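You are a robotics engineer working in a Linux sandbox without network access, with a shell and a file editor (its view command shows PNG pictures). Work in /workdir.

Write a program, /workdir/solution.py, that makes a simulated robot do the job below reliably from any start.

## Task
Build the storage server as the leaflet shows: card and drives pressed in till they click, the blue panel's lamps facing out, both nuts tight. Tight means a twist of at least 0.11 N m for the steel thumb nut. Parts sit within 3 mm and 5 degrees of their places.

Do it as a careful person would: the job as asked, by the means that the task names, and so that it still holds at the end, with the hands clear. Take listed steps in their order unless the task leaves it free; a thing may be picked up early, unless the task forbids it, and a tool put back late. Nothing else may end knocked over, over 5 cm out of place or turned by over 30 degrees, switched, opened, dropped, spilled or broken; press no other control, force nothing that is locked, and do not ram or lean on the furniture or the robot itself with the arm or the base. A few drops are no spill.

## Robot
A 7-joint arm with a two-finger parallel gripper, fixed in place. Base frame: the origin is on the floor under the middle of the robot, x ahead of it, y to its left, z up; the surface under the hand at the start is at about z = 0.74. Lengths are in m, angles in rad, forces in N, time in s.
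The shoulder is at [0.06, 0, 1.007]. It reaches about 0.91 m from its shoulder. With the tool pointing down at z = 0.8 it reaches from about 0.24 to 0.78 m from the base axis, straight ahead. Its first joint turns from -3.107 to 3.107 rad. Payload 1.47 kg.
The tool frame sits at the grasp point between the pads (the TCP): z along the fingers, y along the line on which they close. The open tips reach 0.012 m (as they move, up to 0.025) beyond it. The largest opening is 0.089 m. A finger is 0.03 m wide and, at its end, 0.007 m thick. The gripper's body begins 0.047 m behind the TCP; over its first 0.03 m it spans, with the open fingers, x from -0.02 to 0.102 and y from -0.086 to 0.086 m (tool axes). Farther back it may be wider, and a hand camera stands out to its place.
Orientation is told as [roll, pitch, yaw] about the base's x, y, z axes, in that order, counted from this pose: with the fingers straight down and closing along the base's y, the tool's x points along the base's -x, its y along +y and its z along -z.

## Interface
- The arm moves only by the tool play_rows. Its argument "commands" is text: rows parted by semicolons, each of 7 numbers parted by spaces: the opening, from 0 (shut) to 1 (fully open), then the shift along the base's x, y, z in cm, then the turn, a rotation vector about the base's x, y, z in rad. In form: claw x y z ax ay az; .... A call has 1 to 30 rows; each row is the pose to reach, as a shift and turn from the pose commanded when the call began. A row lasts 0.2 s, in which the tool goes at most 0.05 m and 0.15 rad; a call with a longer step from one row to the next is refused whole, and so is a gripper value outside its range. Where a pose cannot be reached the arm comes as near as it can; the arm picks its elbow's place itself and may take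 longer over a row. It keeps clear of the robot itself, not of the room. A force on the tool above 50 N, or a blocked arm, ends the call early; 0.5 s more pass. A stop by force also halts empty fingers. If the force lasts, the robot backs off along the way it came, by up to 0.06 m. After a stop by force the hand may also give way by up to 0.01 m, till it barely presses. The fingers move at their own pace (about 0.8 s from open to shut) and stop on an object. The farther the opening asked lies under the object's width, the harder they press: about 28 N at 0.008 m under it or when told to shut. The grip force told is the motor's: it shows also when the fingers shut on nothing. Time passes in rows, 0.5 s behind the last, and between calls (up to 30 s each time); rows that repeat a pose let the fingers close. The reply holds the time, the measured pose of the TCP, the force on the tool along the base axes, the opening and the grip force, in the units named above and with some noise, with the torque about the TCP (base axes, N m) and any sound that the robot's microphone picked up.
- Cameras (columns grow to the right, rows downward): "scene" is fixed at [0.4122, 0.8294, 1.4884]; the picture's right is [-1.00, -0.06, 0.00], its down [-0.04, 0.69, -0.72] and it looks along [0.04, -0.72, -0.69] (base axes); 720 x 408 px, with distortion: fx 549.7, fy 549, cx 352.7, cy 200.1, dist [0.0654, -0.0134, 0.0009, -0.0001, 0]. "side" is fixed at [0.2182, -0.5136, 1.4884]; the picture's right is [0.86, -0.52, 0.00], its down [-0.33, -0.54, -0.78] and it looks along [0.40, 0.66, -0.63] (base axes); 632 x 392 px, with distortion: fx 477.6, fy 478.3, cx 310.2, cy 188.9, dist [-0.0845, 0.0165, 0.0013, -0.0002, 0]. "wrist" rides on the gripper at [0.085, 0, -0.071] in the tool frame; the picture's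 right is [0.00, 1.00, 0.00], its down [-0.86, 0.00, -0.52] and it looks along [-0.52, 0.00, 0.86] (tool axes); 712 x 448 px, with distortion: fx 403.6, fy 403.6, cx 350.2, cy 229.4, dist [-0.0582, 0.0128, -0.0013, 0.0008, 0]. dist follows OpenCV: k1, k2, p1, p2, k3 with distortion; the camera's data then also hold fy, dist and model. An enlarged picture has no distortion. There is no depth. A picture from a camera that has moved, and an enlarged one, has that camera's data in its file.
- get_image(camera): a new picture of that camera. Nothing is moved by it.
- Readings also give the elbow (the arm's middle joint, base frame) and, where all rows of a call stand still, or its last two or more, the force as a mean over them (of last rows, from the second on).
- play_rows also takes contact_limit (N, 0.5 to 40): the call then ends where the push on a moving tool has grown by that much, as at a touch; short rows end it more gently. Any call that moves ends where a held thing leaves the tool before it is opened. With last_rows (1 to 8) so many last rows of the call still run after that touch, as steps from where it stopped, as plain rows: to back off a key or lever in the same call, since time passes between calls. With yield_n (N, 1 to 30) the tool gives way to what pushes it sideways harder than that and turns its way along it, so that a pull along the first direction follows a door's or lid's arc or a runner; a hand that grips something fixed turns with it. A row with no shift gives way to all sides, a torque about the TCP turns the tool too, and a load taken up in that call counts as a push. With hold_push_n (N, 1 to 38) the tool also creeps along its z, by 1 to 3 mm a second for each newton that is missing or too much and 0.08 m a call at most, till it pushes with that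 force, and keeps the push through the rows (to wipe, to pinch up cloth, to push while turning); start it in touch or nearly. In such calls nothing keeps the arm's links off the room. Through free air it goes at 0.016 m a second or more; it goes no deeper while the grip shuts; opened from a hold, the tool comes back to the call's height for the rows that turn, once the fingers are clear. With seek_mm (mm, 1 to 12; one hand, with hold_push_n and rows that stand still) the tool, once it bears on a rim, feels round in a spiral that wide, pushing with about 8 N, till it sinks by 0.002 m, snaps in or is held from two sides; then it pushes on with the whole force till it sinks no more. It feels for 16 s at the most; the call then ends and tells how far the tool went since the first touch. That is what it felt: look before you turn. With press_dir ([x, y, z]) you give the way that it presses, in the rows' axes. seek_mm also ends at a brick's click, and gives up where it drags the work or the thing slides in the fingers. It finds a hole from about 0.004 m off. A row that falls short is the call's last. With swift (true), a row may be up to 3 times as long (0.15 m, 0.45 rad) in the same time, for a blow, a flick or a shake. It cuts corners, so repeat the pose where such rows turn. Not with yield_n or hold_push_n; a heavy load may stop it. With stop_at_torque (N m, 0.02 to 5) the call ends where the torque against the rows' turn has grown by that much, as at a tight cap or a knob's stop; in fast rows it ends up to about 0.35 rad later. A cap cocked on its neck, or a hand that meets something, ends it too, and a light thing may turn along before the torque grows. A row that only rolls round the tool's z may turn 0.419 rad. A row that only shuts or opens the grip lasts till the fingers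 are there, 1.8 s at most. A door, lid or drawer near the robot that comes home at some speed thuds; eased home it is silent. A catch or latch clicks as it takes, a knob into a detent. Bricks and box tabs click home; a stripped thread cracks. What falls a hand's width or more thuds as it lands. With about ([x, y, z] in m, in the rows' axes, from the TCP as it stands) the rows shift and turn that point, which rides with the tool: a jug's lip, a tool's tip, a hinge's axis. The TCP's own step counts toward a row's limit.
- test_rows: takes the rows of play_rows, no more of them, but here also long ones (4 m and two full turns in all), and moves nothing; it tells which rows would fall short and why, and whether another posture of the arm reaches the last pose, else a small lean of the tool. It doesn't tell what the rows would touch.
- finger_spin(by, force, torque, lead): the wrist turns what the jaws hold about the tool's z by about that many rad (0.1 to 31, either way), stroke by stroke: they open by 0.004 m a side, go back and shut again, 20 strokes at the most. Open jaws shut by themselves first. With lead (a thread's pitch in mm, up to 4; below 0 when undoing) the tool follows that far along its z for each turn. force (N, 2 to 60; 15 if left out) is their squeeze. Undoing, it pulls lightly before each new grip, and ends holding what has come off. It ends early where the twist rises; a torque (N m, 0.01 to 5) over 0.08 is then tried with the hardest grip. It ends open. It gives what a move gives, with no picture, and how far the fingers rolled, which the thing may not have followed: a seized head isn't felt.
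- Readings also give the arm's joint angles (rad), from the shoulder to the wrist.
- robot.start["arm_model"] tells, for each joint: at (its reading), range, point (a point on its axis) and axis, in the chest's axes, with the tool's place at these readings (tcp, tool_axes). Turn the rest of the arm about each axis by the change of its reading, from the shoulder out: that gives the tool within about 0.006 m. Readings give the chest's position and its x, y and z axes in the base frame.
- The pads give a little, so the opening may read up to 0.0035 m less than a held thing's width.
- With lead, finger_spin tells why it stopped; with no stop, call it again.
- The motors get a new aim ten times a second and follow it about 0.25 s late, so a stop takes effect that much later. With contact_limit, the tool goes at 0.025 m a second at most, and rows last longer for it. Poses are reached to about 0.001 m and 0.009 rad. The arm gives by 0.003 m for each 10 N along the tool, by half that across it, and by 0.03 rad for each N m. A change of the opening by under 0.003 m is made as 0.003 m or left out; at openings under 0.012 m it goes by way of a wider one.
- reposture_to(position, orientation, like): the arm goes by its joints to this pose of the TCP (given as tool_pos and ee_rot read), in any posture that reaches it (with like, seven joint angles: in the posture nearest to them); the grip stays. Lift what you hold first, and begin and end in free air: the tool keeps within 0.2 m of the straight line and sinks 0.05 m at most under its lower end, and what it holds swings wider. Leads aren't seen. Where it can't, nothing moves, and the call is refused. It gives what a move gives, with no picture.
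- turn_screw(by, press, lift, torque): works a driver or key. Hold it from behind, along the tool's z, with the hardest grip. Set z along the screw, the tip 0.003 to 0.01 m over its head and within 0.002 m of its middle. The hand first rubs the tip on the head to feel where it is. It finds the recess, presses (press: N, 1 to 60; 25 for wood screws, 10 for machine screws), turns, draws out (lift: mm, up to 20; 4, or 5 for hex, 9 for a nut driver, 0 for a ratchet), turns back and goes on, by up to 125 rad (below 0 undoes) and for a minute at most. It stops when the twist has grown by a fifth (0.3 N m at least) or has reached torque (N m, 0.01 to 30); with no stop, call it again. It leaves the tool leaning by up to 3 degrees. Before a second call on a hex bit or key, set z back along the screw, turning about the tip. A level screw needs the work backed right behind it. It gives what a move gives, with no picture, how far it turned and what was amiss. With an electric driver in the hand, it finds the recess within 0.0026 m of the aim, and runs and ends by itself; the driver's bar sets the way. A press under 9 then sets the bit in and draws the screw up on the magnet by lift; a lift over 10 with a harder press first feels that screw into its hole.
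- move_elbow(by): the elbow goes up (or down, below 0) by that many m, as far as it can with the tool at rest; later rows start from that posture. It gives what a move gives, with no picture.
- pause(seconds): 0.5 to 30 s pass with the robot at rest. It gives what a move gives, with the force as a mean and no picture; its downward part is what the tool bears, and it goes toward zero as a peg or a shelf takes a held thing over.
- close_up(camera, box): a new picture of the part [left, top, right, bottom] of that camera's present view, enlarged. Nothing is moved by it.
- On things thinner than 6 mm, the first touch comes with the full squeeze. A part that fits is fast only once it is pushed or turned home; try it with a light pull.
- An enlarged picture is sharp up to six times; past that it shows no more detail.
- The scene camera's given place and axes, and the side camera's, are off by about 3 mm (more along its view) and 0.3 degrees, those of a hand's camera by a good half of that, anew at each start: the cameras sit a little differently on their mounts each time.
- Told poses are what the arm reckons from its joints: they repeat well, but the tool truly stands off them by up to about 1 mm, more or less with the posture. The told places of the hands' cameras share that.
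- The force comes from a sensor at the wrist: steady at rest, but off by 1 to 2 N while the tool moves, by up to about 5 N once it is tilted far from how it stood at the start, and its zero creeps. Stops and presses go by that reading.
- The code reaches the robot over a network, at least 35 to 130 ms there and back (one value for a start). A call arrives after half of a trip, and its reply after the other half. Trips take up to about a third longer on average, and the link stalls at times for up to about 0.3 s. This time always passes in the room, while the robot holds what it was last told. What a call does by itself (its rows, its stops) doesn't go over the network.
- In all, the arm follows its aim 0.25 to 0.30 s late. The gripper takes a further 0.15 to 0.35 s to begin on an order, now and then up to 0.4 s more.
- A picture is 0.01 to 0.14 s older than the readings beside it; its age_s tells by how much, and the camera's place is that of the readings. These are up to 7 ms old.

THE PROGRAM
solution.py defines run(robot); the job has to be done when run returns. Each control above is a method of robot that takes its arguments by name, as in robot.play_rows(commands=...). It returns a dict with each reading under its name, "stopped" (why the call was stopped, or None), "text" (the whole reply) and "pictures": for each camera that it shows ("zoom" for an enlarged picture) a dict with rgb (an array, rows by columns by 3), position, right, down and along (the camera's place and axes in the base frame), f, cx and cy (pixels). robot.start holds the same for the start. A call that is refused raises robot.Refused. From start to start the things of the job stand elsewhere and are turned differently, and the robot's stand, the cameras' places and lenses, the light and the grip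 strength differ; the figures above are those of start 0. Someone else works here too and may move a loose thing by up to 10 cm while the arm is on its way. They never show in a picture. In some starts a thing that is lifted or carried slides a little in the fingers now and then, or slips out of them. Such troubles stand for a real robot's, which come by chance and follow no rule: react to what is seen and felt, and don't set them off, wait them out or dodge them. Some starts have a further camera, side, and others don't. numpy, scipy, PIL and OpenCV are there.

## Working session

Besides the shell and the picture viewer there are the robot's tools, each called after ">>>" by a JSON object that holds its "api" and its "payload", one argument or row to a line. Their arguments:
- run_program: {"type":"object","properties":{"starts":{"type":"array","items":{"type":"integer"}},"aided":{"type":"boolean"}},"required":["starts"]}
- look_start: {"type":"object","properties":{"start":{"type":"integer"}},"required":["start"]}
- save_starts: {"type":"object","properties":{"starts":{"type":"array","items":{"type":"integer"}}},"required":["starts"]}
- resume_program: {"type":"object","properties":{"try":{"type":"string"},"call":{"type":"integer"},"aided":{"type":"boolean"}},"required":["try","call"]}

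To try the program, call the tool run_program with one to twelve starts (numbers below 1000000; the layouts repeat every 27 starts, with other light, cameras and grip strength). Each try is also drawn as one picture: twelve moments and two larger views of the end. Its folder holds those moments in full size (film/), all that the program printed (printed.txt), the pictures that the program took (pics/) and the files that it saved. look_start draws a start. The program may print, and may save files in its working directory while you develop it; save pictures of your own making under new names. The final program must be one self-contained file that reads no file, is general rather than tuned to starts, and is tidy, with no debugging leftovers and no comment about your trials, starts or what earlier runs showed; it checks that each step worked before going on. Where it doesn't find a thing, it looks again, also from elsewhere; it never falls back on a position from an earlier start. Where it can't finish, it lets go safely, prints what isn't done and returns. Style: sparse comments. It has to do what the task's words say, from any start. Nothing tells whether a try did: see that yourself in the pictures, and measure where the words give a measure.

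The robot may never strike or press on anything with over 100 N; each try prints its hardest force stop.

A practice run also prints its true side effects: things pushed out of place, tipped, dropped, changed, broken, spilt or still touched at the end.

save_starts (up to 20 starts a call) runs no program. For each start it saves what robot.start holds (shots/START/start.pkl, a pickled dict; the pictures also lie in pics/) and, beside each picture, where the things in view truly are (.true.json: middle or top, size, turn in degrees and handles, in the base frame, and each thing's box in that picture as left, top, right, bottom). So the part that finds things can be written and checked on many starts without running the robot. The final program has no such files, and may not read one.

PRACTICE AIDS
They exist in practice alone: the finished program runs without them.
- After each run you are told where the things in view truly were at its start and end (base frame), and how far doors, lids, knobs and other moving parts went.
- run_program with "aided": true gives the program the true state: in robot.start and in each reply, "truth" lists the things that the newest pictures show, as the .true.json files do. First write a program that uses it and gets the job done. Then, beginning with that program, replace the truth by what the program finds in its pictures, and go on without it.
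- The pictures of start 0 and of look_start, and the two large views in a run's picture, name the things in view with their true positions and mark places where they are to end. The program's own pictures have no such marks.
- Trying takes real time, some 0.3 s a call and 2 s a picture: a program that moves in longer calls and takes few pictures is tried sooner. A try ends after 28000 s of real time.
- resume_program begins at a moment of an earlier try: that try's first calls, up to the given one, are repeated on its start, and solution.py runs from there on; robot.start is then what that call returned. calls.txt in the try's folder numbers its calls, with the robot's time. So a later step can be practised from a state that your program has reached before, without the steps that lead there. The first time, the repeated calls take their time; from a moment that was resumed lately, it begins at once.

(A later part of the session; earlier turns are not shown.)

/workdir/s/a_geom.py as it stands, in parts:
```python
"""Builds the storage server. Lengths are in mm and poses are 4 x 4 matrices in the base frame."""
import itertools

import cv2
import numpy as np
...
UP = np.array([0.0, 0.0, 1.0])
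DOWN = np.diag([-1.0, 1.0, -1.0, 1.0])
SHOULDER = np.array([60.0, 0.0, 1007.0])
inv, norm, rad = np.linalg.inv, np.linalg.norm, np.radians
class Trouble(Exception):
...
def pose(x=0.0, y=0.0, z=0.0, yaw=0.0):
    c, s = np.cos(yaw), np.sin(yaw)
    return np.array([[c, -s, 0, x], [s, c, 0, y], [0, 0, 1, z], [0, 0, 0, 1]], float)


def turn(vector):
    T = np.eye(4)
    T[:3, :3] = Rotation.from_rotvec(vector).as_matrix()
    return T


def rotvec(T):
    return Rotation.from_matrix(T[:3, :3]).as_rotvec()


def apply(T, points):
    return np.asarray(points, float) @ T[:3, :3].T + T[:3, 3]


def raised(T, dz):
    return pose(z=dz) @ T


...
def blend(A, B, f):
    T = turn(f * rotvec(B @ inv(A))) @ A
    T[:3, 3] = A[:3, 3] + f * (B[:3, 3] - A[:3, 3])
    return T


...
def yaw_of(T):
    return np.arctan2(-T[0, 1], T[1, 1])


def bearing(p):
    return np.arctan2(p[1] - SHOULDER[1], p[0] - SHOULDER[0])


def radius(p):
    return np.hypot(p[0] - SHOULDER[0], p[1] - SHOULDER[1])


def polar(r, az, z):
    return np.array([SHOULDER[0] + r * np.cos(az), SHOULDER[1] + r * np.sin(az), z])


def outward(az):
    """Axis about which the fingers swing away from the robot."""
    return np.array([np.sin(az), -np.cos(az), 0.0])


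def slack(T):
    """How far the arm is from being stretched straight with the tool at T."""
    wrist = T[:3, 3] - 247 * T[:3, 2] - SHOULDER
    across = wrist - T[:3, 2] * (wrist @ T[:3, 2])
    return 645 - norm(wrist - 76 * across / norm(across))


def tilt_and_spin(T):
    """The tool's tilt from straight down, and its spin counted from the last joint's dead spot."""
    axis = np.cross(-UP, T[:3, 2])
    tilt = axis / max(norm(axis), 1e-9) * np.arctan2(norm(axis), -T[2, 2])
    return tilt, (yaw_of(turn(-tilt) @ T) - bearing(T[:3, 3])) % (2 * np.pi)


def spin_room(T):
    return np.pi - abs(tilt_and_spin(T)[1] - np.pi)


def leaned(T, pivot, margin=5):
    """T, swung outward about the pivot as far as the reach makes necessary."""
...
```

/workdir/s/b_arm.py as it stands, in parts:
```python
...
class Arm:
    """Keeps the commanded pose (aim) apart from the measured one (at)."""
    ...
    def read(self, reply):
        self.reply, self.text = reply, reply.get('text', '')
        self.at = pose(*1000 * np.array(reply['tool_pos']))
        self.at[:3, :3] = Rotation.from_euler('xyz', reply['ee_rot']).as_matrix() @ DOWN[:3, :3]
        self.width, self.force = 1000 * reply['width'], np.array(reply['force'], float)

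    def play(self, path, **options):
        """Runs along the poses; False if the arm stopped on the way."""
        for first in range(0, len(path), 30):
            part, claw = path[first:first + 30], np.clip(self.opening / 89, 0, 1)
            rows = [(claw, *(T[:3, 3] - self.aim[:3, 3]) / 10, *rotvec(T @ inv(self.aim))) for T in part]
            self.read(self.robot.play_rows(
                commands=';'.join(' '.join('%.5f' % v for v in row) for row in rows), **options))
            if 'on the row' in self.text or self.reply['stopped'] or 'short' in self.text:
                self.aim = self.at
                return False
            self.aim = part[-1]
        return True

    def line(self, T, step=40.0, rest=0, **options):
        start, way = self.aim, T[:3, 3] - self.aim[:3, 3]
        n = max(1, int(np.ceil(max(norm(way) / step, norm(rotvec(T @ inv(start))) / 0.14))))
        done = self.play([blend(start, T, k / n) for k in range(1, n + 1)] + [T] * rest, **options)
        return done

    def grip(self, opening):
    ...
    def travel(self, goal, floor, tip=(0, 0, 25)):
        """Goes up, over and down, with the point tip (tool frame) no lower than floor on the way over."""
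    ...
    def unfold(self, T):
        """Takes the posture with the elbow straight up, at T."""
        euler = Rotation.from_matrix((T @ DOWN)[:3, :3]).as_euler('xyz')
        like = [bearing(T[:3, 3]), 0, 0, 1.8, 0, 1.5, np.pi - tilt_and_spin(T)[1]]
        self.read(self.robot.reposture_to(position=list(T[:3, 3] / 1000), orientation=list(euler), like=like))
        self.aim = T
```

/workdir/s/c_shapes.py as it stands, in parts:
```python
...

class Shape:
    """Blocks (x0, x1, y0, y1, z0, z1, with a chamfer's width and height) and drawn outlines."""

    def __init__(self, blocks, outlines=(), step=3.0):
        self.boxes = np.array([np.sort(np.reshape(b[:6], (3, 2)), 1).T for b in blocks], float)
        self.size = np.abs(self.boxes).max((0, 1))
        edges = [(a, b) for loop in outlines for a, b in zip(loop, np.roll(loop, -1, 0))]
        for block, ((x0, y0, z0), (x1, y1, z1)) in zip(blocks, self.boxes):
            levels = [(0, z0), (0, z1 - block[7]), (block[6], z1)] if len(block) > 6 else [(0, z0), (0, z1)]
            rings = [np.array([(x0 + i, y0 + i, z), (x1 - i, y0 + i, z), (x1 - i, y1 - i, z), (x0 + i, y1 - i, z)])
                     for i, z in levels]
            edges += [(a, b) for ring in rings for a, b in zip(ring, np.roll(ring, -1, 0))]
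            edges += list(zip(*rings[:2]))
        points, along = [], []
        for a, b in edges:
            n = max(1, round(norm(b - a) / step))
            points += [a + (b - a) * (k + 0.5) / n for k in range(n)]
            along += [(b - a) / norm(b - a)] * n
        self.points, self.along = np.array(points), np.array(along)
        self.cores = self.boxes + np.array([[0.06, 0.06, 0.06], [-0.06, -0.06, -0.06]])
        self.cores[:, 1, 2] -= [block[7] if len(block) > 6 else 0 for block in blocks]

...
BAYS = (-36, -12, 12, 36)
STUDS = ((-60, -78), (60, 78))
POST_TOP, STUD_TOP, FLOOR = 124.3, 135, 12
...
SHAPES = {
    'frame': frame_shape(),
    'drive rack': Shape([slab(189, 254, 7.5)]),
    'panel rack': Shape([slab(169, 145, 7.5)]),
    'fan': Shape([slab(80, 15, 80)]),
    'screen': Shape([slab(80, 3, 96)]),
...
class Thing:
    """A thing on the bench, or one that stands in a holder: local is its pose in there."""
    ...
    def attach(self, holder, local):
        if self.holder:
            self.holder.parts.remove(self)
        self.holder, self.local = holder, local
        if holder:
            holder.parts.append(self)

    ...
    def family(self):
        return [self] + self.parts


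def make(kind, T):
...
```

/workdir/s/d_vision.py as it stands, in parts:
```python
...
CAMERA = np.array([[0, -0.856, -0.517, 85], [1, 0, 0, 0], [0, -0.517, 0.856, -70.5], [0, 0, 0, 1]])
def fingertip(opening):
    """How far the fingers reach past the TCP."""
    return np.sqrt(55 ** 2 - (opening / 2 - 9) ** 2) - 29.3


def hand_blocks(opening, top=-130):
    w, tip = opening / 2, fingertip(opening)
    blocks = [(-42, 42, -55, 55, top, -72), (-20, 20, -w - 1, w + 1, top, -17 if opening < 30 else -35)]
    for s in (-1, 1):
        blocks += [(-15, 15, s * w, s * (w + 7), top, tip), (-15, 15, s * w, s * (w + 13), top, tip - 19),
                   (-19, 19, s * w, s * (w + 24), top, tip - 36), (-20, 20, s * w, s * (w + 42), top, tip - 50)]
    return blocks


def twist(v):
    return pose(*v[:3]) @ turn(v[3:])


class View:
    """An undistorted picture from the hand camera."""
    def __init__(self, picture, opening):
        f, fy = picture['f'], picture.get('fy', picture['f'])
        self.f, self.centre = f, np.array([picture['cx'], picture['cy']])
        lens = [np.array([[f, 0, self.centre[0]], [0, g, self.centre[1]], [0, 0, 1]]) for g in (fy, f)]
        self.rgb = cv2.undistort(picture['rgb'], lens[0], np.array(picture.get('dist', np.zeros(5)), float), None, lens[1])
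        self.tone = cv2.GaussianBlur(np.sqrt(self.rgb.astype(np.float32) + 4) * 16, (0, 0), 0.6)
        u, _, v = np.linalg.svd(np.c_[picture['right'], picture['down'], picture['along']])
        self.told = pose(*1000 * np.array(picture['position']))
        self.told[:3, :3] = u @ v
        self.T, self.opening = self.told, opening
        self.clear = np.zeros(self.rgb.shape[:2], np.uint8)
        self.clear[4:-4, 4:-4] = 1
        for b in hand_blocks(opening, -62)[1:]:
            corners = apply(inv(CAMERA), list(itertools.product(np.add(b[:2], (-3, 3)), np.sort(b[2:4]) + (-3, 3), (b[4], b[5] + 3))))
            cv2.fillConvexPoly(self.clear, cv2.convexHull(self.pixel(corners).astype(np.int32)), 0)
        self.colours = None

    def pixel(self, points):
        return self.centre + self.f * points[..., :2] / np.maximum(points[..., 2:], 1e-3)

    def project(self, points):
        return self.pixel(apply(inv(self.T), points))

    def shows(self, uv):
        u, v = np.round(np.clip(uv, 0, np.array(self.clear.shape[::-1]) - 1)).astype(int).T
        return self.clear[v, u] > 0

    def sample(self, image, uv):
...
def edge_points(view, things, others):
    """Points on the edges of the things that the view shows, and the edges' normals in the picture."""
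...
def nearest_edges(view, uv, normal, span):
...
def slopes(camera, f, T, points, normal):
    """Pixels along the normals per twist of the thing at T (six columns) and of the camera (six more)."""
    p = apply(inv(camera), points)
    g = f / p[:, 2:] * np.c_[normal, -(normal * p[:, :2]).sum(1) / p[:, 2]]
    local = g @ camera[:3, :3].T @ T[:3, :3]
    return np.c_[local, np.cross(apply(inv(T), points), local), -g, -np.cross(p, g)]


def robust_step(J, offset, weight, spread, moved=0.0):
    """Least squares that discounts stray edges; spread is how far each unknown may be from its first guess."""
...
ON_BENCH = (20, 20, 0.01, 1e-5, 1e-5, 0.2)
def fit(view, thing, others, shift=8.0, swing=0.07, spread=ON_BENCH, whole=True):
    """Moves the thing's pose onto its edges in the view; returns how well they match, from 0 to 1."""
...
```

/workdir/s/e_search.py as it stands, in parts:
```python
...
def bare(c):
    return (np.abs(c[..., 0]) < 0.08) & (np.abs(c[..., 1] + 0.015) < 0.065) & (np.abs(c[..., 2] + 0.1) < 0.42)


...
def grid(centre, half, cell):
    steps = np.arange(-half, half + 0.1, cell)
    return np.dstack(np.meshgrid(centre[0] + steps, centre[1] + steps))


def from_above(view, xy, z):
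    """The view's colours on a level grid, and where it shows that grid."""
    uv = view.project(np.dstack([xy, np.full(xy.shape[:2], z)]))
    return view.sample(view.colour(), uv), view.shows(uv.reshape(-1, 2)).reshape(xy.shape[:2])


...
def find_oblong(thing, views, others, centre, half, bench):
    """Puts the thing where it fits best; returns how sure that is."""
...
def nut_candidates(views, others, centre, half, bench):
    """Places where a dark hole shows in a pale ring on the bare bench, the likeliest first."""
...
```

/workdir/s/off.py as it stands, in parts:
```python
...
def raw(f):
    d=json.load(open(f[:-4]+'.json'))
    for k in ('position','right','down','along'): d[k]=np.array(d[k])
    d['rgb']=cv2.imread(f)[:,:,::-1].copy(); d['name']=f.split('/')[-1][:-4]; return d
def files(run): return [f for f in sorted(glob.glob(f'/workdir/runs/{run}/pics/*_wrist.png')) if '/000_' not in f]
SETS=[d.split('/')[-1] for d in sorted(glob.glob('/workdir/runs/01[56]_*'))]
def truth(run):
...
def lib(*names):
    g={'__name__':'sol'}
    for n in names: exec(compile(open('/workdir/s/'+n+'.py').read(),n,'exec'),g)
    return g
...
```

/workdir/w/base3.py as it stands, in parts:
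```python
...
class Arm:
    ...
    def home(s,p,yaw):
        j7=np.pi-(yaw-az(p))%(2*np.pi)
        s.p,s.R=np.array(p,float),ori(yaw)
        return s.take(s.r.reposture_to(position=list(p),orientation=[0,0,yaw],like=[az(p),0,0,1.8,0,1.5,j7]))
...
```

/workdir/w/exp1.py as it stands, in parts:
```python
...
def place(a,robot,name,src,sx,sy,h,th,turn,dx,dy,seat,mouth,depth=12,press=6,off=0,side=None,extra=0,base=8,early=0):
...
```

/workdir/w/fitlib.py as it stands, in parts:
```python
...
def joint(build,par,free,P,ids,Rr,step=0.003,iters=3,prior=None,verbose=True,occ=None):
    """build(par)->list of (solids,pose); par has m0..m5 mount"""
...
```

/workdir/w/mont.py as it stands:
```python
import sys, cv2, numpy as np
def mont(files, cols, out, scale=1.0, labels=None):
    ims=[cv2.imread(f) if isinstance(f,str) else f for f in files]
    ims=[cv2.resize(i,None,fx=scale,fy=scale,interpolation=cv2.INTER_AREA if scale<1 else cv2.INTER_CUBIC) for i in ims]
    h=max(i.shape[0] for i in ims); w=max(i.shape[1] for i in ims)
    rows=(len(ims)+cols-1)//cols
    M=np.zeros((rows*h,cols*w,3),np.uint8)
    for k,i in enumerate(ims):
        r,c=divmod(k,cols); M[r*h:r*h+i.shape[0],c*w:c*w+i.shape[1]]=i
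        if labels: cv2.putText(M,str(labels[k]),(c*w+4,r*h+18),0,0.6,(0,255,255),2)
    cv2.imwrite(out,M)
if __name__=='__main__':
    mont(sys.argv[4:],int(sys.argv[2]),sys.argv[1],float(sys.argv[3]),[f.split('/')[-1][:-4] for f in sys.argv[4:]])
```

```bash
cd /workdir; grep -E "^(down|press|relax)" runs/013_start6/printed.txt | cut -c1-230 | sed -n 3,14p; ls runs | grep 014; ls runs/014*/pics | head -30; cut -c1-260 runs/014*/printed.txt | grep -E "grip|spin|down" | head -12
```

```text
down 89.7 [0.5589, -0.0105, 0.8323] e [0.6 0.3 0. ] [ 2.  0. -4.] F [0.6, 0.0, -0.6] [0.02, -0.04, 0.01] w 0.0017 23.5 q [-0.12  2.1  -0.16] ["stopped in row 4: the force on the tool changed by as much as was asked; the commanded 
press 15 92.3 [0.5591, -0.0112, 0.8272] e [ 0.8 -0.4 -5.1] [ 3.  1. -4.] F [-7.0, 0.6, 16.0] [0.05, 0.27, 0.0] w 0.0017 24.2 q [-0.12  2.1  -0.17] ['heard: snap']
relax 95.0 [0.5589, -0.0111, 0.8272] e [ 0.6 -0.3 -5.1] [ 4. -2. -4.] F [2.3, 1.0, 2.1] [0.06, -0.05, 0.01] w 0.0017 24.1 q [-0.12  2.11 -0.17] []
down 116.8 [0.5884, 0.0469, 0.8717] e [0.2 0.1 0. ] [ 2.  2. -3.] F [0.2, -0.3, 0.3] [0.05, -0.01, 0.01] w 0.0093 27.6 q [ 0.05  1.94 -1.58] ["stopped in row 9: the force on the tool changed by as much as was asked; the commanded 
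press 15 119.4 [0.5898, 0.047, 0.8715] e [ 1.6  0.2 -0.2] [ 3.  0. -3.] F [-4.7, -0.3, 14.1] [-0.01, 0.25, -0.02] w 0.0096 27.9 q [ 0.05  1.93 -1.58] []
press 22 122.1 [0.5897, 0.0469, 0.8714] e [ 1.5  0.1 -0.3] [ 4. -4. -2.] F [-8.0, -0.2, 22.2] [0.01, 0.35, -0.03] w 0.0096 28.2 q [ 0.05  1.93 -1.58] []
press 28 124.7 [0.589, 0.0469, 0.8702] e [ 0.8  0.1 -1.5] [ 4. -2. -2.] F [-12.4, -0.9, 26.9] [0.0, 0.34, -0.03] w 0.0096 27.7 q [ 0.05  1.94 -1.58] ['heard: snap']
relax 127.5 [0.588, 0.0468, 0.8702] e [-0.2  0.  -1.5] [ 3.  2. -2.] F [-2.6, -0.4, 0.3] [0.04, -0.05, -0.02] w 0.0093 28.3 q [ 0.05  1.94 -1.58] []
down 149.8 [0.565, 0.0444, 0.8752] e [0.6 0.3 0. ] [ 2. -4. -0.] F [0.1, -0.1, 0.1] [0.04, -0.02, -0.01] w 0.0093 28.2 q [-0.01  2.04 -1.6 ] ["stopped in row 9: the force on the tool changed by as much as was asked; the commanded 
press 15 152.5 [0.5657, 0.0443, 0.8748] e [ 1.3  0.2 -0.4] [ 2. -7. -2.] F [-3.2, 0.3, 14.0] [0.08, 0.2, -0.08] w 0.0096 27.7 q [-0.    2.04 -1.6 ] []
press 22 155.1 [0.5657, 0.0443, 0.8747] e [ 1.3  0.2 -0.5] [ 4. -9. -2.] F [-7.2, -0.2, 21.1] [0.07, 0.27, -0.07] w 0.0096 27.6 q [-0.    2.04 -1.6 ] []
press 28 157.8 [0.565, 0.0443, 0.8737] e [ 0.6  0.2 -1.5] [ 4. -5. -2.] F [-12.9, -0.8, 26.9] [0.03, 0.36, -0.07] w 0.0096 28.0 q [-0.    2.04 -1.6 ] ['heard: snap']
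014_start6
228_wrist.json
228_wrist.png
234_wrist.json
234_wrist.png
237_zoom.json
237_zoom.png
240_wrist.json
240_wrist.png
243_zoom.json
243_zoom.png
245_zoom.json
245_zoom.png
247_zoom.json
247_zoom.png
249_zoom.json
249_zoom.png
252_zoom.json
252_zoom.png
254_wrist.json
254_wrist.png
257_wrist.json
257_wrist.png
260_zoom.json
260_zoom.png
263_wrist.json
263_wrist.png
267_zoom.json
267_zoom.png
270_zoom.json
270_zoom.png
grip 413.1 [0.4232, 0.0001, 0.7946] e [ 7.7 -0.6  0.4] [  2. -75.   4.] F [-0.5, 0.4, 3.2] [0.03, -0.3, 0.06] w 0.0 21.2 q [-0.07  2.7  -0.  ] []
down 422.0 [0.6097, 0.133, 0.9002] e [6.9 0.1 0. ] [  4. -64.  -0.] F [0.1, -0.3, 0.2] [0.08, 0.03, 0.01] w 0.0 21.2 q [0.07 1.82 0.27] ["stopped in row 6: the force on the tool changed by as much as was asked; the commanded pose now lies on the row's line, as
spin 424.1 [0.6098, 0.133, 0.9002] e [7.  0.1 0. ] [  4. -64.  -0.] F [0.3, -0.4, 0.3] [0.09, 0.05, 0.0] w 0.0 21.6 q [0.07 1.82 0.27] ['fingers rolled: 0.0', 'strokes: 0', 'stopped: the jaws are shut, and hold nothing']
spin 426.4 [0.6098, 0.133, 0.9002] e [7.  0.1 0. ] [  4. -64.  -0.] F [0.3, -0.4, 0.2] [0.09, 0.06, 0.0] w 0.0 21.2 q [0.07 1.82 0.27] ['fingers rolled: 0.0', 'strokes: 0', 'stopped: the jaws are shut, and hold nothing']
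spin 428.6 [0.6098, 0.133, 0.9002] e [7.  0.1 0. ] [  4. -64.  -0.] F [0.3, -0.5, 0.2] [0.11, 0.05, 0.0] w 0.0 21.6 q [0.07 1.82 0.27] ['fingers rolled: 0.0', 'strokes: 0', 'stopped: the jaws are shut, and hold nothing']
spin 430.8 [0.6098, 0.133, 0.9002] e [7.  0.1 0. ] [  4. -64.  -0.] F [0.3, -0.3, 0.2] [0.08, 0.05, 0.0] w 0.0 21.3 q [0.07 1.82 0.27] ['fingers rolled: 0.0', 'strokes: 0', 'stopped: the jaws are shut, and hold nothing']
spin 433.1 [0.6098, 0.133, 0.9002] e [7.  0.1 0. ] [  4. -64.  -0.] F [0.2, -0.4, 0.3] [0.08, 0.04, 0.0] w 0.0 21.1 q [0.07 1.82 0.27] ['fingers rolled: 0.0', 'strokes: 0', 'stopped: the jaws are shut, and hold nothing']
grip 443.4 [0.4182, -0.1405, 0.769] e [-0.1 -0.3  0. ] [-0. -2. -0.] F [0.0, -0.2, 0.4] [0.07, 0.01, 0.0] w 0.018 27.9 q [-0.23  2.56 -0.43] []
down 451.6 [0.5005, -0.0353, 0.9009] e [ 0.1 -0.   0. ] [ 0. -2.  2.] F [0.4, -0.4, 0.5] [0.14, 0.01, 0.01] w 0.018 27.5 q [-0.07  2.26 -0.08] ["stopped in row 5: the force on the tool changed by as much as was asked; the commanded pose now lies on the row's l
spin 513.5 [0.5006, -0.0353, 0.8992] e [ 0.2 -0.  -1.7] [  -10.    18. -2805.] F [0.1, -0.4, 0.1] [0.09, 0.02, -0.01] w 0.0281 0.1 q [-0.04  2.24  2.71] ['fingers rolled: 18.5', 'strokes: 7']
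spin 573.3 [0.5004, -0.035, 0.8966] e [-0.   0.3 -4.3] [ 6.000e+00  1.000e+00 -2.807e+03] F [0.1, -0.6, 0.0] [0.12, 0.02, 0.0] w 0.0281 0.1 q [-0.04  2.26  2.73] ['fingers rolled: 15.708', 'strokes: 6']
spin 608.2 [0.5001, -0.0352, 0.8955] e [-0.3  0.1 -5.4] [   6.   -4. -131.] F [0.2, -0.5, 0.1] [0.1, 0.05, 0.0] w 0.0281 0.0 q [-0.04  2.26  0.05] ['fingers rolled: 4.102', 'strokes: 4', 'stopped: the twist at the wrist rose to the torque asked for']
```

```bash
cd /workdir; python3 w/mont.py w/m1.png 3 0.85 runs/014_start6/pics/{257_wrist,263_wrist,270_zoom}.png $(ls runs/014_start6/pics/*_wrist.png | tail -1) $(ls runs/013_start6/pics/*_wrist.png | sed -n '5p;8p'); grep -m1 -A0 "on the row" runs/014*/calls.txt | cut -c1-400; head -3 runs/014*/printed.txt | cut -c1-400
```

```text
grip 413.1 [0.4232, 0.0001, 0.7946] e [ 7.7 -0.6  0.4] [  2. -75.   4.] F [-0.5, 0.4, 3.2] [0.03, -0.3, 0.06] w 0.0 21.2 q [-0.07  2.7  -0.  ] []
hover 420.1 [0.6094, 0.1329, 0.9065] e [ 6.6  0.  -0.5] [  4. -66.  -0.] F [0.1, -0.3, 0.0] [0.08, 0.02, 0.0] w 0.0 20.9 q [0.07 1.82 0.27] []
down 422.0 [0.6097, 0.133, 0.9002] e [6.9 0.1 0. ] [  4. -64.  -0.] F [0.1, -0.3, 0.2] [0.08, 0.03, 0.01] w 0.0 21.2 q [0.07 1.82 0.27] ["stopped in row 6: the force on the tool changed by as much as was asked; the commanded pose now lies on the row's line, as far along as the tool got"]
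```

View /workdir/w/m1.png

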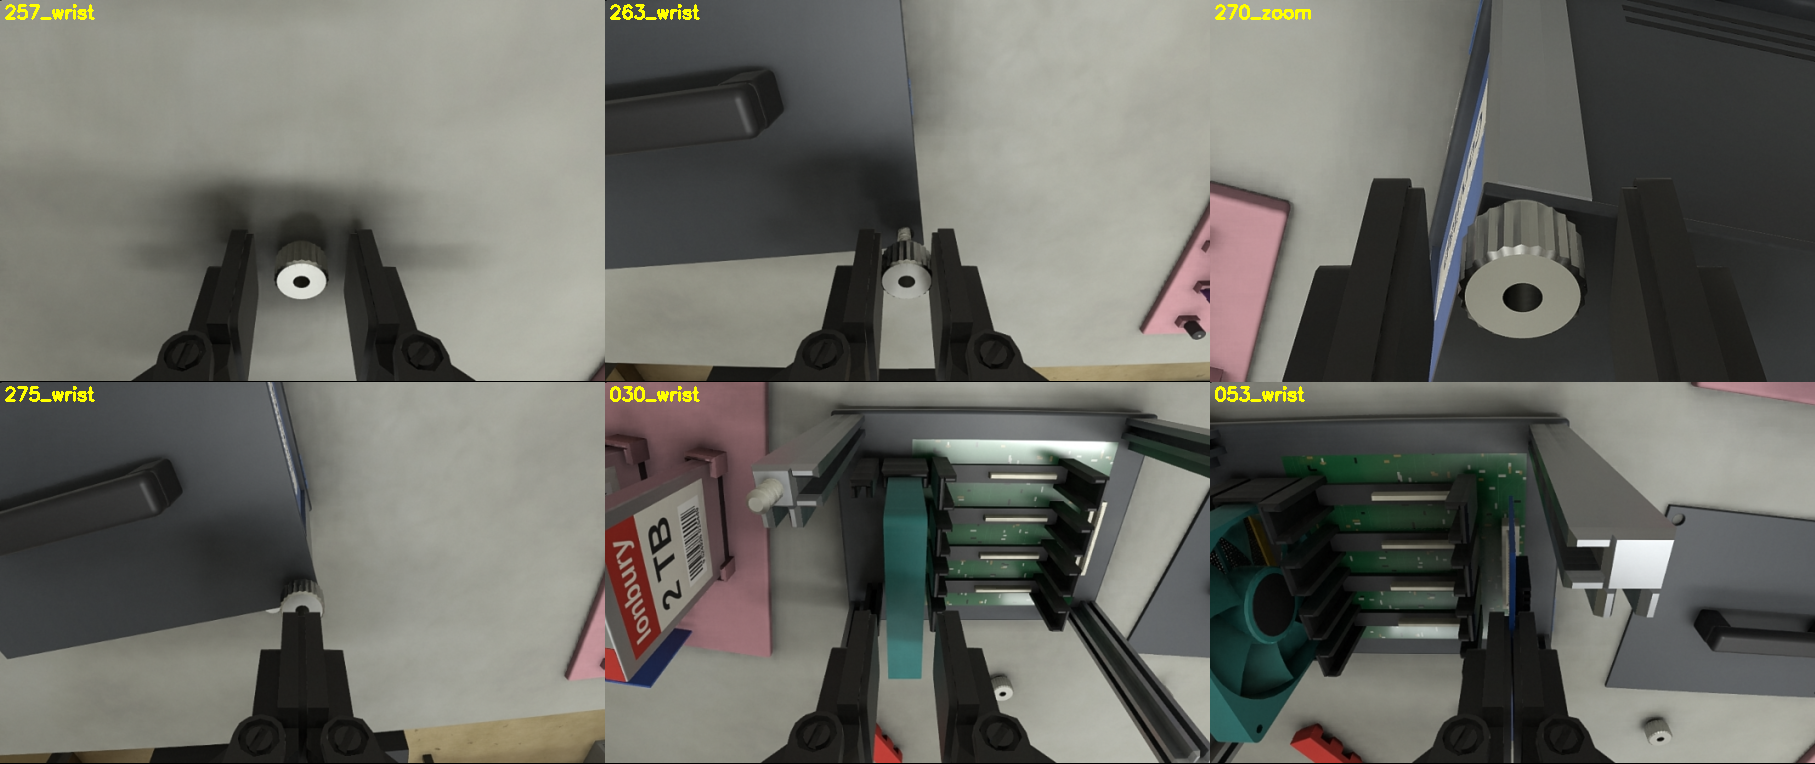

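```bash
cd /workdir/s; cat >> b_arm.py <<'E'
    def settle(self, T, points):
        """Corrects the aim till the given points of the tool are where T wants them."""
        self.line(T, rest=1)
        for _ in range(3):
            if np.abs(apply(self.at, points) - apply(T, points))[:, :2].max() < 0.3:
                break
            self.aim = self.at
            self.line(T, rest=1)

    def relax(self):
        """Takes the strain out of the arm while it touches something."""
        for _ in range(2):
            here = self.at
            self.line(blend(self.aim, here, 1.0), rest=1)

    def press(self, most):
        """Bears straight down, harder and harder, till a click is heard or the force is most."""
        start, zero, depth = self.aim, self.force, self.at[2, 3]
        clicked = False
        while not clicked and self.force[2] - zero[2] < most and depth - self.at[2, 3] < 14 and start[2, 3] - self.aim[2, 3] < 45:
            push = self.force - zero
            step = np.r_[np.clip(0.12 * push[:2], -1, 1), -np.clip((most + 1 - push[2]) / 2, 1.5, 4)]
            if not self.line(pose(*step) @ self.aim, rest=2):
                break
            clicked = self.clicked()
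            DEBUG('   press', np.round(self.force - zero, 1), np.round(self.aim[:3, 3] - start[:3, 3], 1), np.round(self.at[:3, 3] - start[:3, 3], 1), clicked)
        self.line(raised(start, self.at[2, 3] - start[2, 3]), step=6, rest=1)
        return clicked or self.clicked()

    def clicked(self):
        return any('snap' in line or 'click' in line for line in self.text.split('\n') if line.startswith('heard'))

E
python3 - <<'E'
s=open('/workdir/s/b_arm.py').read()
s=s.replace("""            if 'on the row' in self.text or self.reply['stopped'] or 'short' in self.text:
                self.aim = self.at
                return False
""","""            DEBUG_TEXT(self)
            if 'on the row' in self.text:
                way = part[-1][:3, 3] - self.aim[:3, 3]
                self.aim = blend(self.aim, part[-1], (self.at - self.aim)[:3, 3] @ way / max(way @ way, 1e-9))
                return False
            if self.reply['stopped'] or 'short' in self.text or 'left the tool' in self.text:
                self.aim = self.at
                return False
""")
s=s.replace("""        done = self.play([blend(start, T, k / n) for k in range(1, n + 1)] + [T] * rest, **options)
        return done
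""","""        return self.play([blend(start, T, k / n) for k in range(1, n + 1)] + [T] * rest, **options)
""")
s=s.replace("""        for _ in range(2):
            here = self.at
            self.line(blend(self.aim, here, 1.0), rest=1)
""","""        for _ in range(2):
            self.line(self.at, rest=1)
""")
open('/workdir/s/b_arm.py','w').write(s)
s=open('/workdir/s/d_vision.py').read()
s=s.replace("""        for b in hand_blocks(opening, -62)[1:]:
            corners = apply(inv(CAMERA), list(itertools.product(np.add(b[:2], (-3, 3)), np.sort(b[2:4]) + (-3, 3), (b[4], b[5] + 3))))
            cv2.fillConvexPoly(self.clear, cv2.convexHull(self.pixel(corners).astype(np.int32)), 0)
        self.colours = None
""","""        for box in hand_boxes(opening, -62)[2:]:
            self.blank(self.clear, self.told @ inv(CAMERA), box, 3)
        self.colours = None

    def blank(self, mask, T, box, margin):
        outline = np.clip(self.project(apply(T, corners(box, margin))), -9999, 9999)
        cv2.fillConvexPoly(mask, cv2.convexHull(outline.astype(np.int32)), 0)
""")
s=s.replace("""def hand_blocks(opening, top=-130):""","def hand_boxes(opening, top=-200):")
s=s.replace("""    blocks = [(-42, 42, -55, 55, top, -72), (-20, 20, -w - 1, w + 1, top, -17 if opening < 30 else -35)]
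""","""    blocks = [(-42, 42, -55, 55, top, -72), (20, 106, -48, 48, top, -58), (-20, 20, -w - 1, w + 1, top, tip - 48)]
""")
s=s.replace("    return blocks\n","    return as_boxes(blocks)\n")
s=s.replace("        self.T, self.opening = self.told, opening\n","        self.T = self.told\n")
s=s.replace("""    def shows(self, uv):
        u, v = np.round(np.clip(uv, 0, np.array(self.clear.shape[::-1]) - 1)).astype(int).T
        return self.clear[v, u] > 0
""","""    def shows(self, uv, mask=None):
        uv = np.round(np.clip(uv, 0, np.array(self.clear.shape[::-1]) - 1)).astype(int)
        return (self.clear if mask is None else mask)[uv[..., 1], uv[..., 0]] > 0
""")
s+='''
def calibrate(views, frame, others, mount):
    """The hand camera's true place on its mount, from views of the frame that differ by the last joint."""
    T, seen = frame.T, []
    for view in views:
        view.T, frame.T = view.told @ twist(mount), T
        fit(view, frame, others, spread=(20, 20, 4, 0.006, 0.006, 0.2))
        points, normal = edge_points(view, [frame], [t for t in others if t is not frame])
        uv = view.project(points)
        offset, weight = nearest_edges(view, uv, normal, 2)
        seen.append((view, apply(inv(frame.T), points), uv + normal * offset[:, None], normal, weight))
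    spread, moved = (20, 20, 0.01, 0.004, 0.004, 0.2, 3, 3, 30, 0.003, 0.003, 0.003), np.r_[np.zeros(6), mount]
    for _ in range(3):
        rows = []
        for view, local, uv, normal, weight in seen:
            view.T, points = view.told @ twist(moved[6:]), apply(T, local)
            offset = ((uv - view.project(points)) * normal).sum(1)
            rows.append(np.c_[slopes(view.T, view.f, T, points, normal), offset, weight / 10])
        rows = np.concatenate(rows)
        step = robust_step(rows[:, :12], rows[:, 12], rows[:, 13], spread, moved)
        T, moved = T @ twist(step[:6]), moved + step
    frame.T = T
    DEBUG('calibrate', np.round(moved * ([1] * 3 + [1e3] * 3 + [1] * 3 + [1e3] * 3), 1), np.median(np.abs(rows[:, 12])).round(2))
    return moved[6:]

'''
open('/workdir/s/d_vision.py','w').write(s)
s=open('/workdir/s/c_shapes.py').read()
s=s.replace("""class Shape:""","""def as_boxes(blocks):
    return np.array([np.sort(np.reshape(b[:6], (3, 2)), 1).T for b in blocks], float)


def corners(box, margin=0.0):
    return np.array(list(itertools.product(*zip(box[0] - margin, box[1] + margin))))


class Shape:""")
s=s.replace("self.boxes = np.array([np.sort(np.reshape(b[:6], (3, 2)), 1).T for b in blocks], float)","self.boxes = as_boxes(blocks)")
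open('/workdir/s/c_shapes.py','w').write(s)
s=open('/workdir/s/e_search.py').read()
s=s.replace('''def from_above(view, xy, z):''','def from_above(view, xy, z, mask=None):')
s=s.replace("view.shows(uv.reshape(-1, 2)).reshape(xy.shape[:2])","view.shows(uv, mask)")
open('/workdir/s/e_search.py','w').write(s)
E
cat > f_plan.py <<'E'

# ---------------------------------------------------------------- planning

class Slot(NamedTuple):
    """A part's place in the frame. It enters its guides at the height mouth, and the fingertips stay above lowest."""
    kind: str
    x: float
    y: float
    yaw: float
    seat: float
    mouth: float
    lowest: float = 0.0
    off_centre: float = 0.0

    def at(self, z):
        return pose(self.x, self.y, z, self.yaw)


SLOTS = [Slot('fan', 0, 47.1, 0, FLOOR, 42.4),
         Slot('screen', 0, 66.1, 0, FLOOR, 57.5, lowest=94),
         Slot('card', 0, -60.1, 0, 14.3, 22.4),
         *[Slot('drive', x, -6, np.pi / 2, 15.8, 52.4) for x in BAYS],
         Slot('comb', 0, -6, 0, 106.5, 115.8, lowest=117.3),
         Slot('front panel', 0, -78, 0, FLOOR, POST_TOP),
         Slot('vented panel', 0, 78, 0, FLOOR, POST_TOP, lowest=110),
         *[Slot('side panel', x, 0, np.pi / 2, FLOOR, POST_TOP, off_centre=24) for x in (-60, 60)],
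         Slot('lid', 0, 0, np.pi / 2, POST_TOP, STUD_TOP),
         *[Slot('nut', x, y, 0, POST_TOP + 2.7, STUD_TOP) for x, y in STUDS]]

# width between the fingers, and how far below the top the fingertips go
GRIPS = {'fan': (15, 25), 'screen': (3, 21), 'card': (1.6, 12), 'drive': (9.5, 18), 'comb': (22, 11),
         'front panel': (3, 25), 'vented panel': (3, 21), 'side panel': (3, 25), 'lid': (13.6, 20), 'nut': (18, 12)}
EITHER_WAY = ('comb', 'side panel', 'lid')
HOVER = 15


def upright(kind, x=0.0, yaw=0.0, depth=None):
    """The tool's pose, in the part's own axes, for a grip from straight above."""
    width, usual = GRIPS[kind]
    return pose(x, 0, SHAPES[kind].size[2] - (depth or usual) + fingertip(width), yaw) @ DOWN


def slanted(yaw, tilt):
    """A grip on a nut with the tool tilted about the line on which the fingers close."""
    x = 11 * np.clip(tilt / rad(45), -1, 1)
    beyond = (5 - (15 - abs(x)) * np.sin(abs(tilt))) / np.cos(tilt)
    return pose(0, 0, 7, yaw) @ DOWN @ turn([0, -tilt, 0]) @ pose(-x, 0, beyond - fingertip(18))


def backed(T, distance):
    return T @ pose(z=-distance)


def box_distance(points, boxes):
    d = np.maximum(boxes[:, None, 0] - points, points - boxes[:, None, 1])
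    return (norm(np.maximum(d, 0), axis=2) + np.minimum(d.max(2), 0)).min()


def clearance(T, opening, things):
    """The gap between the hand at T and the things."""
    boxes, gap = hand_boxes(opening), 50.0
    tips = apply(T, np.concatenate([corners(b) for b in boxes]))
    for t in things:
        if norm(t.T[:2, 3] - T[:2, 3]) < norm(t.shape.size[:2]) + 220:
            points = apply(inv(T) @ t.T, t.shape.points[::3])
            gap = min(gap, box_distance(points, boxes), box_distance(apply(inv(t.T), tips), t.shape.boxes))
    return gap


def awkwardness(T, opening, things, way=25):
    """How ill the pose suits the arm: out of reach, at the last joint's stop, or close to things."""
    reach = min(slack(T), slack(backed(T, way)), slack(raised(T, way)))
    gap = clearance(T, opening, things)
    return (100 * max(0, 4 - reach) + max(0, 15 - reach) + 300 * max(0, 0.2 - spin_room(T)) + 4 * max(0, 1.2 - spin_room(T))
            + 30 * max(0, 1 - gap) + max(0, 12 - gap))


def nut_grips(nut, things, tilts=(0, 15, 30, 40, 48)):
    """Grips on the nut with their costs, the best first."""
    options = []
    for tilt in rad(tilts):
        for yaw, side in itertools.product(rad(np.arange(0, 360, 15)), (1, -1) if tilt else (1,)):
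            grip = slanted(yaw, side * tilt)
            options.append((awkwardness(nut.T @ grip, 32, things) + (tilt > 0) * 14 + 5 * tilt, grip))
        options.sort(key=lambda option: option[0])
        if options[0][0] < 20:
            break
    return options


class Floorplan:
    """Which spots of the bench are bare, and which are taken by things that aren't part of the job."""
    CELL = 2.5

    def __init__(self, views, things, centre, bench):
        self.xy = grid(centre, 560, self.CELL)
        votes = looks = 0
        for view in views:
            mask = view.clear.copy()
            for t in things:
                for box in t.shape.boxes:
                    view.blank(mask, t.T, box, 8)
            colour, seen = from_above(view, self.xy, bench, mask)
            votes, looks = votes + bare(colour) * seen, looks + seen
        self.foreign = cv2.morphologyEx((2 * votes < looks).astype(np.uint8), cv2.MORPH_OPEN, np.ones((3, 3))) > 0
        self.unseen = looks == 0
        for t in things:
            self.unseen &= ~self.cover(t, 30)

    def cover(self, thing, margin, shift=(0, 0, 0)):
        """The spots under the thing and, with a shift, all that it slides over."""
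        outline = apply(thing.T, corners(np.array([-thing.shape.size, thing.shape.size]), margin))
        cells = (np.r_[outline, outline + shift][:, :2] - self.xy[0, 0]) / self.CELL
        mask = np.zeros(self.foreign.shape, np.uint8)
        return cv2.fillConvexPoly(mask, cv2.convexHull(np.round(cells).astype(np.int32)), 1) > 0

    def shift(self, holder, tips, fixed, loose, keep_off=False):
        """The cheapest slide after which the fingertips reach all tips upright, and the loose things in its way."""
        def reaches(shift):
            return all(slack(pose(*(p + shift + 25 * UP)) @ DOWN) > 9 for p in apply(holder.T, tips))

        if reaches(0):
            return np.zeros(3), []
        taken, here = self.foreign | keep_off, self.cover(holder, 4)
        for t in fixed:
            taken = taken | self.cover(t, 4)
        options = []
        for angle in bearing(holder.T[:3, 3]) + rad(np.arange(100, 261, 5)):
            way = np.array([np.cos(angle), np.sin(angle), 0])
            length = next((s for s in range(6, 180, 3) if reaches(s * way)), None)
            if length:
                swept = self.cover(holder, 4, length * way) & ~here
                blockers = [t for t in loose if (swept & self.cover(t, 5)).any()]
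                cost = length + 40 * len(blockers) + 15 * (swept & taken).sum() + 40 * (length > 45)
                options.append((cost, length * way, blockers))
        if not options:
            raise Trouble('the %s is out of reach' % holder.kind)
        DEBUG('shift', holder.kind, [(round(o[0]), o[1].round(), len(o[2])) for o in sorted(options, key=lambda option: option[0])[:1]])
        return min(options, key=lambda option: option[0])[1:]

    def spots(self, thing, others, keep_off):
        """Free places for the thing, the nearest first."""
        taken = self.foreign | self.unseen | keep_off
        for t in others:
            taken = taken | self.cover(t, 25 if t.kind == 'frame' else 0)
        r = norm(self.xy - SHOULDER[:2], axis=2)
        around, found = grid((0, 0), 140, self.CELL), []
        for swing in rad([0] if thing.kind == 'nut' else np.arange(-75, 91, 15)):
            yaw = yaw_of(thing.T) + swing
            outline = (np.abs(around @ pose(yaw=yaw)[:2, :2]) < thing.shape.size[:2] + 16).all(2)
            crowd = cv2.filter2D(taken.astype(np.float32), -1, outline.astype(np.float32), borderType=cv2.BORDER_REPLICATE)
            for p in self.xy[::4, ::4][((crowd < 0.5) & (r > 330) & (r < 660))[::4, ::4]]:
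                found.append((norm(p - thing.T[:2, 3]) + 30 * abs(swing), *p, yaw))
        return [pose(x, y, thing.T[2, 3], yaw) for _, x, y, yaw in sorted(found)]

E
cat > g_build.py <<'E'

# ---------------------------------------------------------------- the job

SURVEY = [[(400, -22), (620, -32), (620, 0), (620, 32), (400, 22)],
          [(720, 16), (720, -16), (560, -58), (400, 0), (560, 58)],
          [(500, 90), (500, 125), (500, -90), (500, -125)]]
SURE = {'drive rack': 0.34, 'panel rack': 0.38, 'frame': 0.36, 'lid': 0.4, 'comb': 0.45, 'nut': 0.42}
NEAR = (20, 20, 0.7, 0.003, 0.003, 0.2)


class Builder:
    def __init__(self, robot):
        self.robot, self.arm = robot, Arm(robot)
        self.bench, self.mount = 740.0, np.zeros(6)
        self.roots, self.held, self.grip, self.origins = [], None, None, {}
        self.frame = self.floorplan = None
        scene = robot.start['pictures']['scene']
        eye, along = 1000 * np.array(scene['position']), np.array(scene['along'])
        self.heading = bearing(eye + along * (self.bench - eye[2]) / along[2])

    def things(self, but=None):
        return [t for root in self.roots for t in root.family() if t is not but]

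    def loose(self):
        return [t for t in self.roots if t.kind in ('lid', 'comb', 'nut')]

    def holders(self):
        return [t for t in self.roots if t.kind in ('frame', 'drive rack', 'panel rack')]

    # moving

    def move(self, T):
        arm = self.arm
        tip = inv(self.grip)[:3, 3] if self.held else (0, 0, 25)
        for _ in range(2):
            arrived = arm.travel(T, self.bench + 170, tip)
            self.check_hold()
            if arrived:
                return
        if norm(arm.at[:3, 3] - T[:3, 3]) > 5:
            raise Trouble('the arm does not get to its aim')

    def straighten(self, always=False):
        """With an empty hand: brings the elbow back up if it has wandered off."""
        arm = self.arm
        if always or abs(arm.reply['joint angles'][2]) > 0.5:
            p = arm.aim[:3, 3]
            p = polar(np.clip(radius(p), 400, 560), bearing(p), max(p[2], self.bench + 290))
            T = pose(*p, bearing(p) + np.clip(tilt_and_spin(arm.aim)[1], 0.6, 2 * np.pi - 0.6)) @ DOWN
            if always:
                arm.line(pose(*(p - arm.aim[:3, 3])) @ arm.aim)
                T = pose(*polar(450, self.heading, p[2]), self.heading + np.pi) @ DOWN
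            else:
                self.move(T)
            try:
                arm.unfold(T)
            except self.robot.Refused:
                pass

    def check_hold(self):
        if self.held and self.arm.width < 0.45 * GRIPS[self.held.kind][0]:
            thing, self.held = self.held, None
            raise Dropped(thing)

    def touch(self, T, top):
        """Feels with the shut fingertips, from above T, for a surface expected at the height top; returns its height."""
        arm, tip = self.arm, fingertip(0)
        T = raised(T, top + tip - T[2, 3])
        arm.line(raised(T, 16), contact_limit=8)
        arm.grip(0)
        arm.line(raised(T, -5), step=2.5, contact_limit=3)
        return arm.at[2, 3] - tip

    # looking

    def view(self):
        reply = self.robot.get_image(camera='wrist')
        view = View(reply['pictures']['wrist'], self.arm.width)
        if self.held:
            self.held.T = self.arm.at @ inv(self.grip)
            for box in self.held.shape.boxes:
                view.blank(view.clear, self.held.T, box + [(0, 0, -8), (0, 0, 0)], 1.5)
        view.T = view.told @ twist(self.mount)
        return view

    def overhead(self, r, az, height=490):
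        """A view straight down from that place."""
        if not self.held:
            self.arm.opening = 89
        T = turn(0.543 * outward(az)) @ pose(yaw=az + np.pi) @ DOWN
        self.move(pose(*polar(r, az, self.bench + height)) @ T @ pose(*-CAMERA[:3, 3]))
        return self.view()

    def search(self, thing, views, centre, half):
        others = [t for t in self.things() if t not in thing.family()]
        before = thing.T
        if thing.kind == 'nut':
            found = nut_candidates(views, others, centre, half, self.bench)
            DEBUG('nuts', [(round(float(m), 2), T[:2, 3].round()) for m, T in found[:3]])
            match, thing.T = found[0] if found else (0, before)
        else:
            match = find_oblong(thing, views, others, centre, half, self.bench)
        if match < SURE[thing.kind]:
            thing.T = before
        return match >= SURE[thing.kind]

    def survey(self):
        missing = [make(kind, pose()) for kind in ('drive rack', 'panel rack', 'lid', 'frame', 'comb', 'nut', 'nut')]
        views, centre = [], polar(520, self.heading, self.bench)
        for number, places in enumerate(SURVEY):
            views += [self.overhead(r, self.heading + rad(az)) for r, az in places]
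            for thing in list(missing):
                if self.search(thing, views, centre, 600 + 300 * (number == 2)):
                    missing.remove(thing)
                    self.roots.append(thing)
            if not missing or (number and all(t.kind == 'nut' for t in missing)):
                break
        else:
            raise Trouble('the %s is not to be found' % missing[0].kind)
        self.frame = next(t for t in self.roots if t.kind == 'frame')
        self.floorplan = Floorplan(views, self.things(), self.frame.T[:3, 3] * (0.85, 0.85, 1), self.bench)

    def find_again(self, thing):
        """Looks for a thing that isn't where it was: first from above its old place, then from all round."""
        print('looking for the', thing.kind)
        p, views = thing.T[:3, 3], []
        r, az = np.clip(radius(p), 380, 720), bearing(p)
        rounds = [([(r - 40, az)], p, 260), ([(r, az - 0.17), (r, az + 0.17)], p, 300)]
        rounds += [([(r, self.heading + rad(az)) for r, az in places], polar(520, self.heading, 0), 600) for places in SURVEY[:2]]
        for places, centre, half in rounds:
            views += [self.overhead(*place) for place in places]
            if self.search(thing, views, centre, half):
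                DEBUG('found again', thing.kind, (thing.T[:3, 3] - p).round())
                return
        raise Trouble('the %s is not to be found' % thing.kind)

    def level(self, thing, point):
        """Stands the thing flat on the bench, with that point of it staying where it was seen."""
        T = pose(z=self.bench, yaw=yaw_of(thing.T))
        thing.T = pose(*(apply(thing.T, point) - apply(T, point))[:2]) @ T

    def sight(self, root, point, view=None):
        """Measures from where the hand is how the thing stands; False if it isn't there."""
        view, before = view or self.view(), root.T
        small = root.kind in ('nut', 'comb', 'lid')
        match = fit(view, root, self.things(self.held), 8, 0 if root.kind == 'nut' else 0.06, ON_BENCH if small else NEAR)
        DEBUG('  sight', root.kind, round(match, 2), (root.T[:3, 3] - before[:3, 3]).round(1), (1e3 * rotvec(inv(before) @ root.T)).round())
        if match < 0.22:
            root.T = before
            return False
        self.level(root, point)
        return True

    def calibrate(self):
        """Finds the hand camera's true place and the bench's true height."""
        arm, frame = self.arm, self.frame
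        for _ in range(3):
            p = apply(frame.T, (0, 0, 220))
            T = leaned(pose(*p, bearing(p) + np.pi) @ DOWN, p, 12)
            self.move(T)
            if self.sight(frame, (0, 0, 60)):
                break
            self.find_again(frame)
        views = []
        for spin in (-2.1, 0, 2.1):
            try:
                arm.unfold(T @ pose(yaw=spin))
            except self.robot.Refused:
                self.move(T @ pose(yaw=spin))
            views.append(self.view())
        self.mount = calibrate(views, frame, self.things(), self.mount)
        post = min((apply(frame.T, (x, -y, POST_TOP)) for x, y in STUDS), key=radius)
        T = pose(*post, bearing(post) + np.pi) @ DOWN
        arm.opening = 12
        self.move(raised(T, 60))
        rise = self.touch(T, post[2]) - post[2]
        arm.line(raised(arm.aim, 20))
        DEBUG('bench rise', rise)
        self.bench += rise
        for root in self.roots:
            self.level(root, (0, 0, 0))
        self.mount = calibrate(views, frame, self.things(), self.mount)
        self.level(frame, (0, 0, 60))
        self.origins = {holder: holder.T[:3, 3] for holder in self.holders()}

    # gripping

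    def take_hold(self, thing, choose, width=None, depth=None):
        """Shuts the fingers on the thing, with the grip that choose gives for where it turns out to be."""
        arm, root = self.arm, thing.holder or thing
        width, depth = width or GRIPS[thing.kind][0], depth or GRIPS[thing.kind][1]
        self.straighten()
        for _ in range(6):
            grip = choose()
            T = thing.T @ grip
            arm.opening = min(89, width + 14)
            above = backed(T, depth + 30)
            self.move(leaned(above, above[:3, 3]))
            if not self.sight(root, apply(inv(root.T) @ T, (0, 0, 20))):
                self.find_again(root)
                continue
            if norm((thing.T @ grip - T)[:3, 3]) > 6:
                continue
            T = thing.T @ grip
            arm.line(backed(T, depth + 3))
            there = arm.line(backed(T, 2), step=5, contact_limit=6)
            if there:
                arm.settle(T, [(0, 0, 20)])
                arm.grip(0)
                DEBUG(' grip', thing.kind, round(arm.width, 1), arm.reply['grasp_force'], (inv(T) @ arm.at)[:3, 3].round(1), (1e3 * rotvec(inv(T) @ arm.at)).round(), arm.force, 'slack', round(slack(T)), np.round(arm.reply['joint angles'], 2)[[2, 6]])
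                if -min(3.6, 0.55 * width) < arm.width - width < 2.5:
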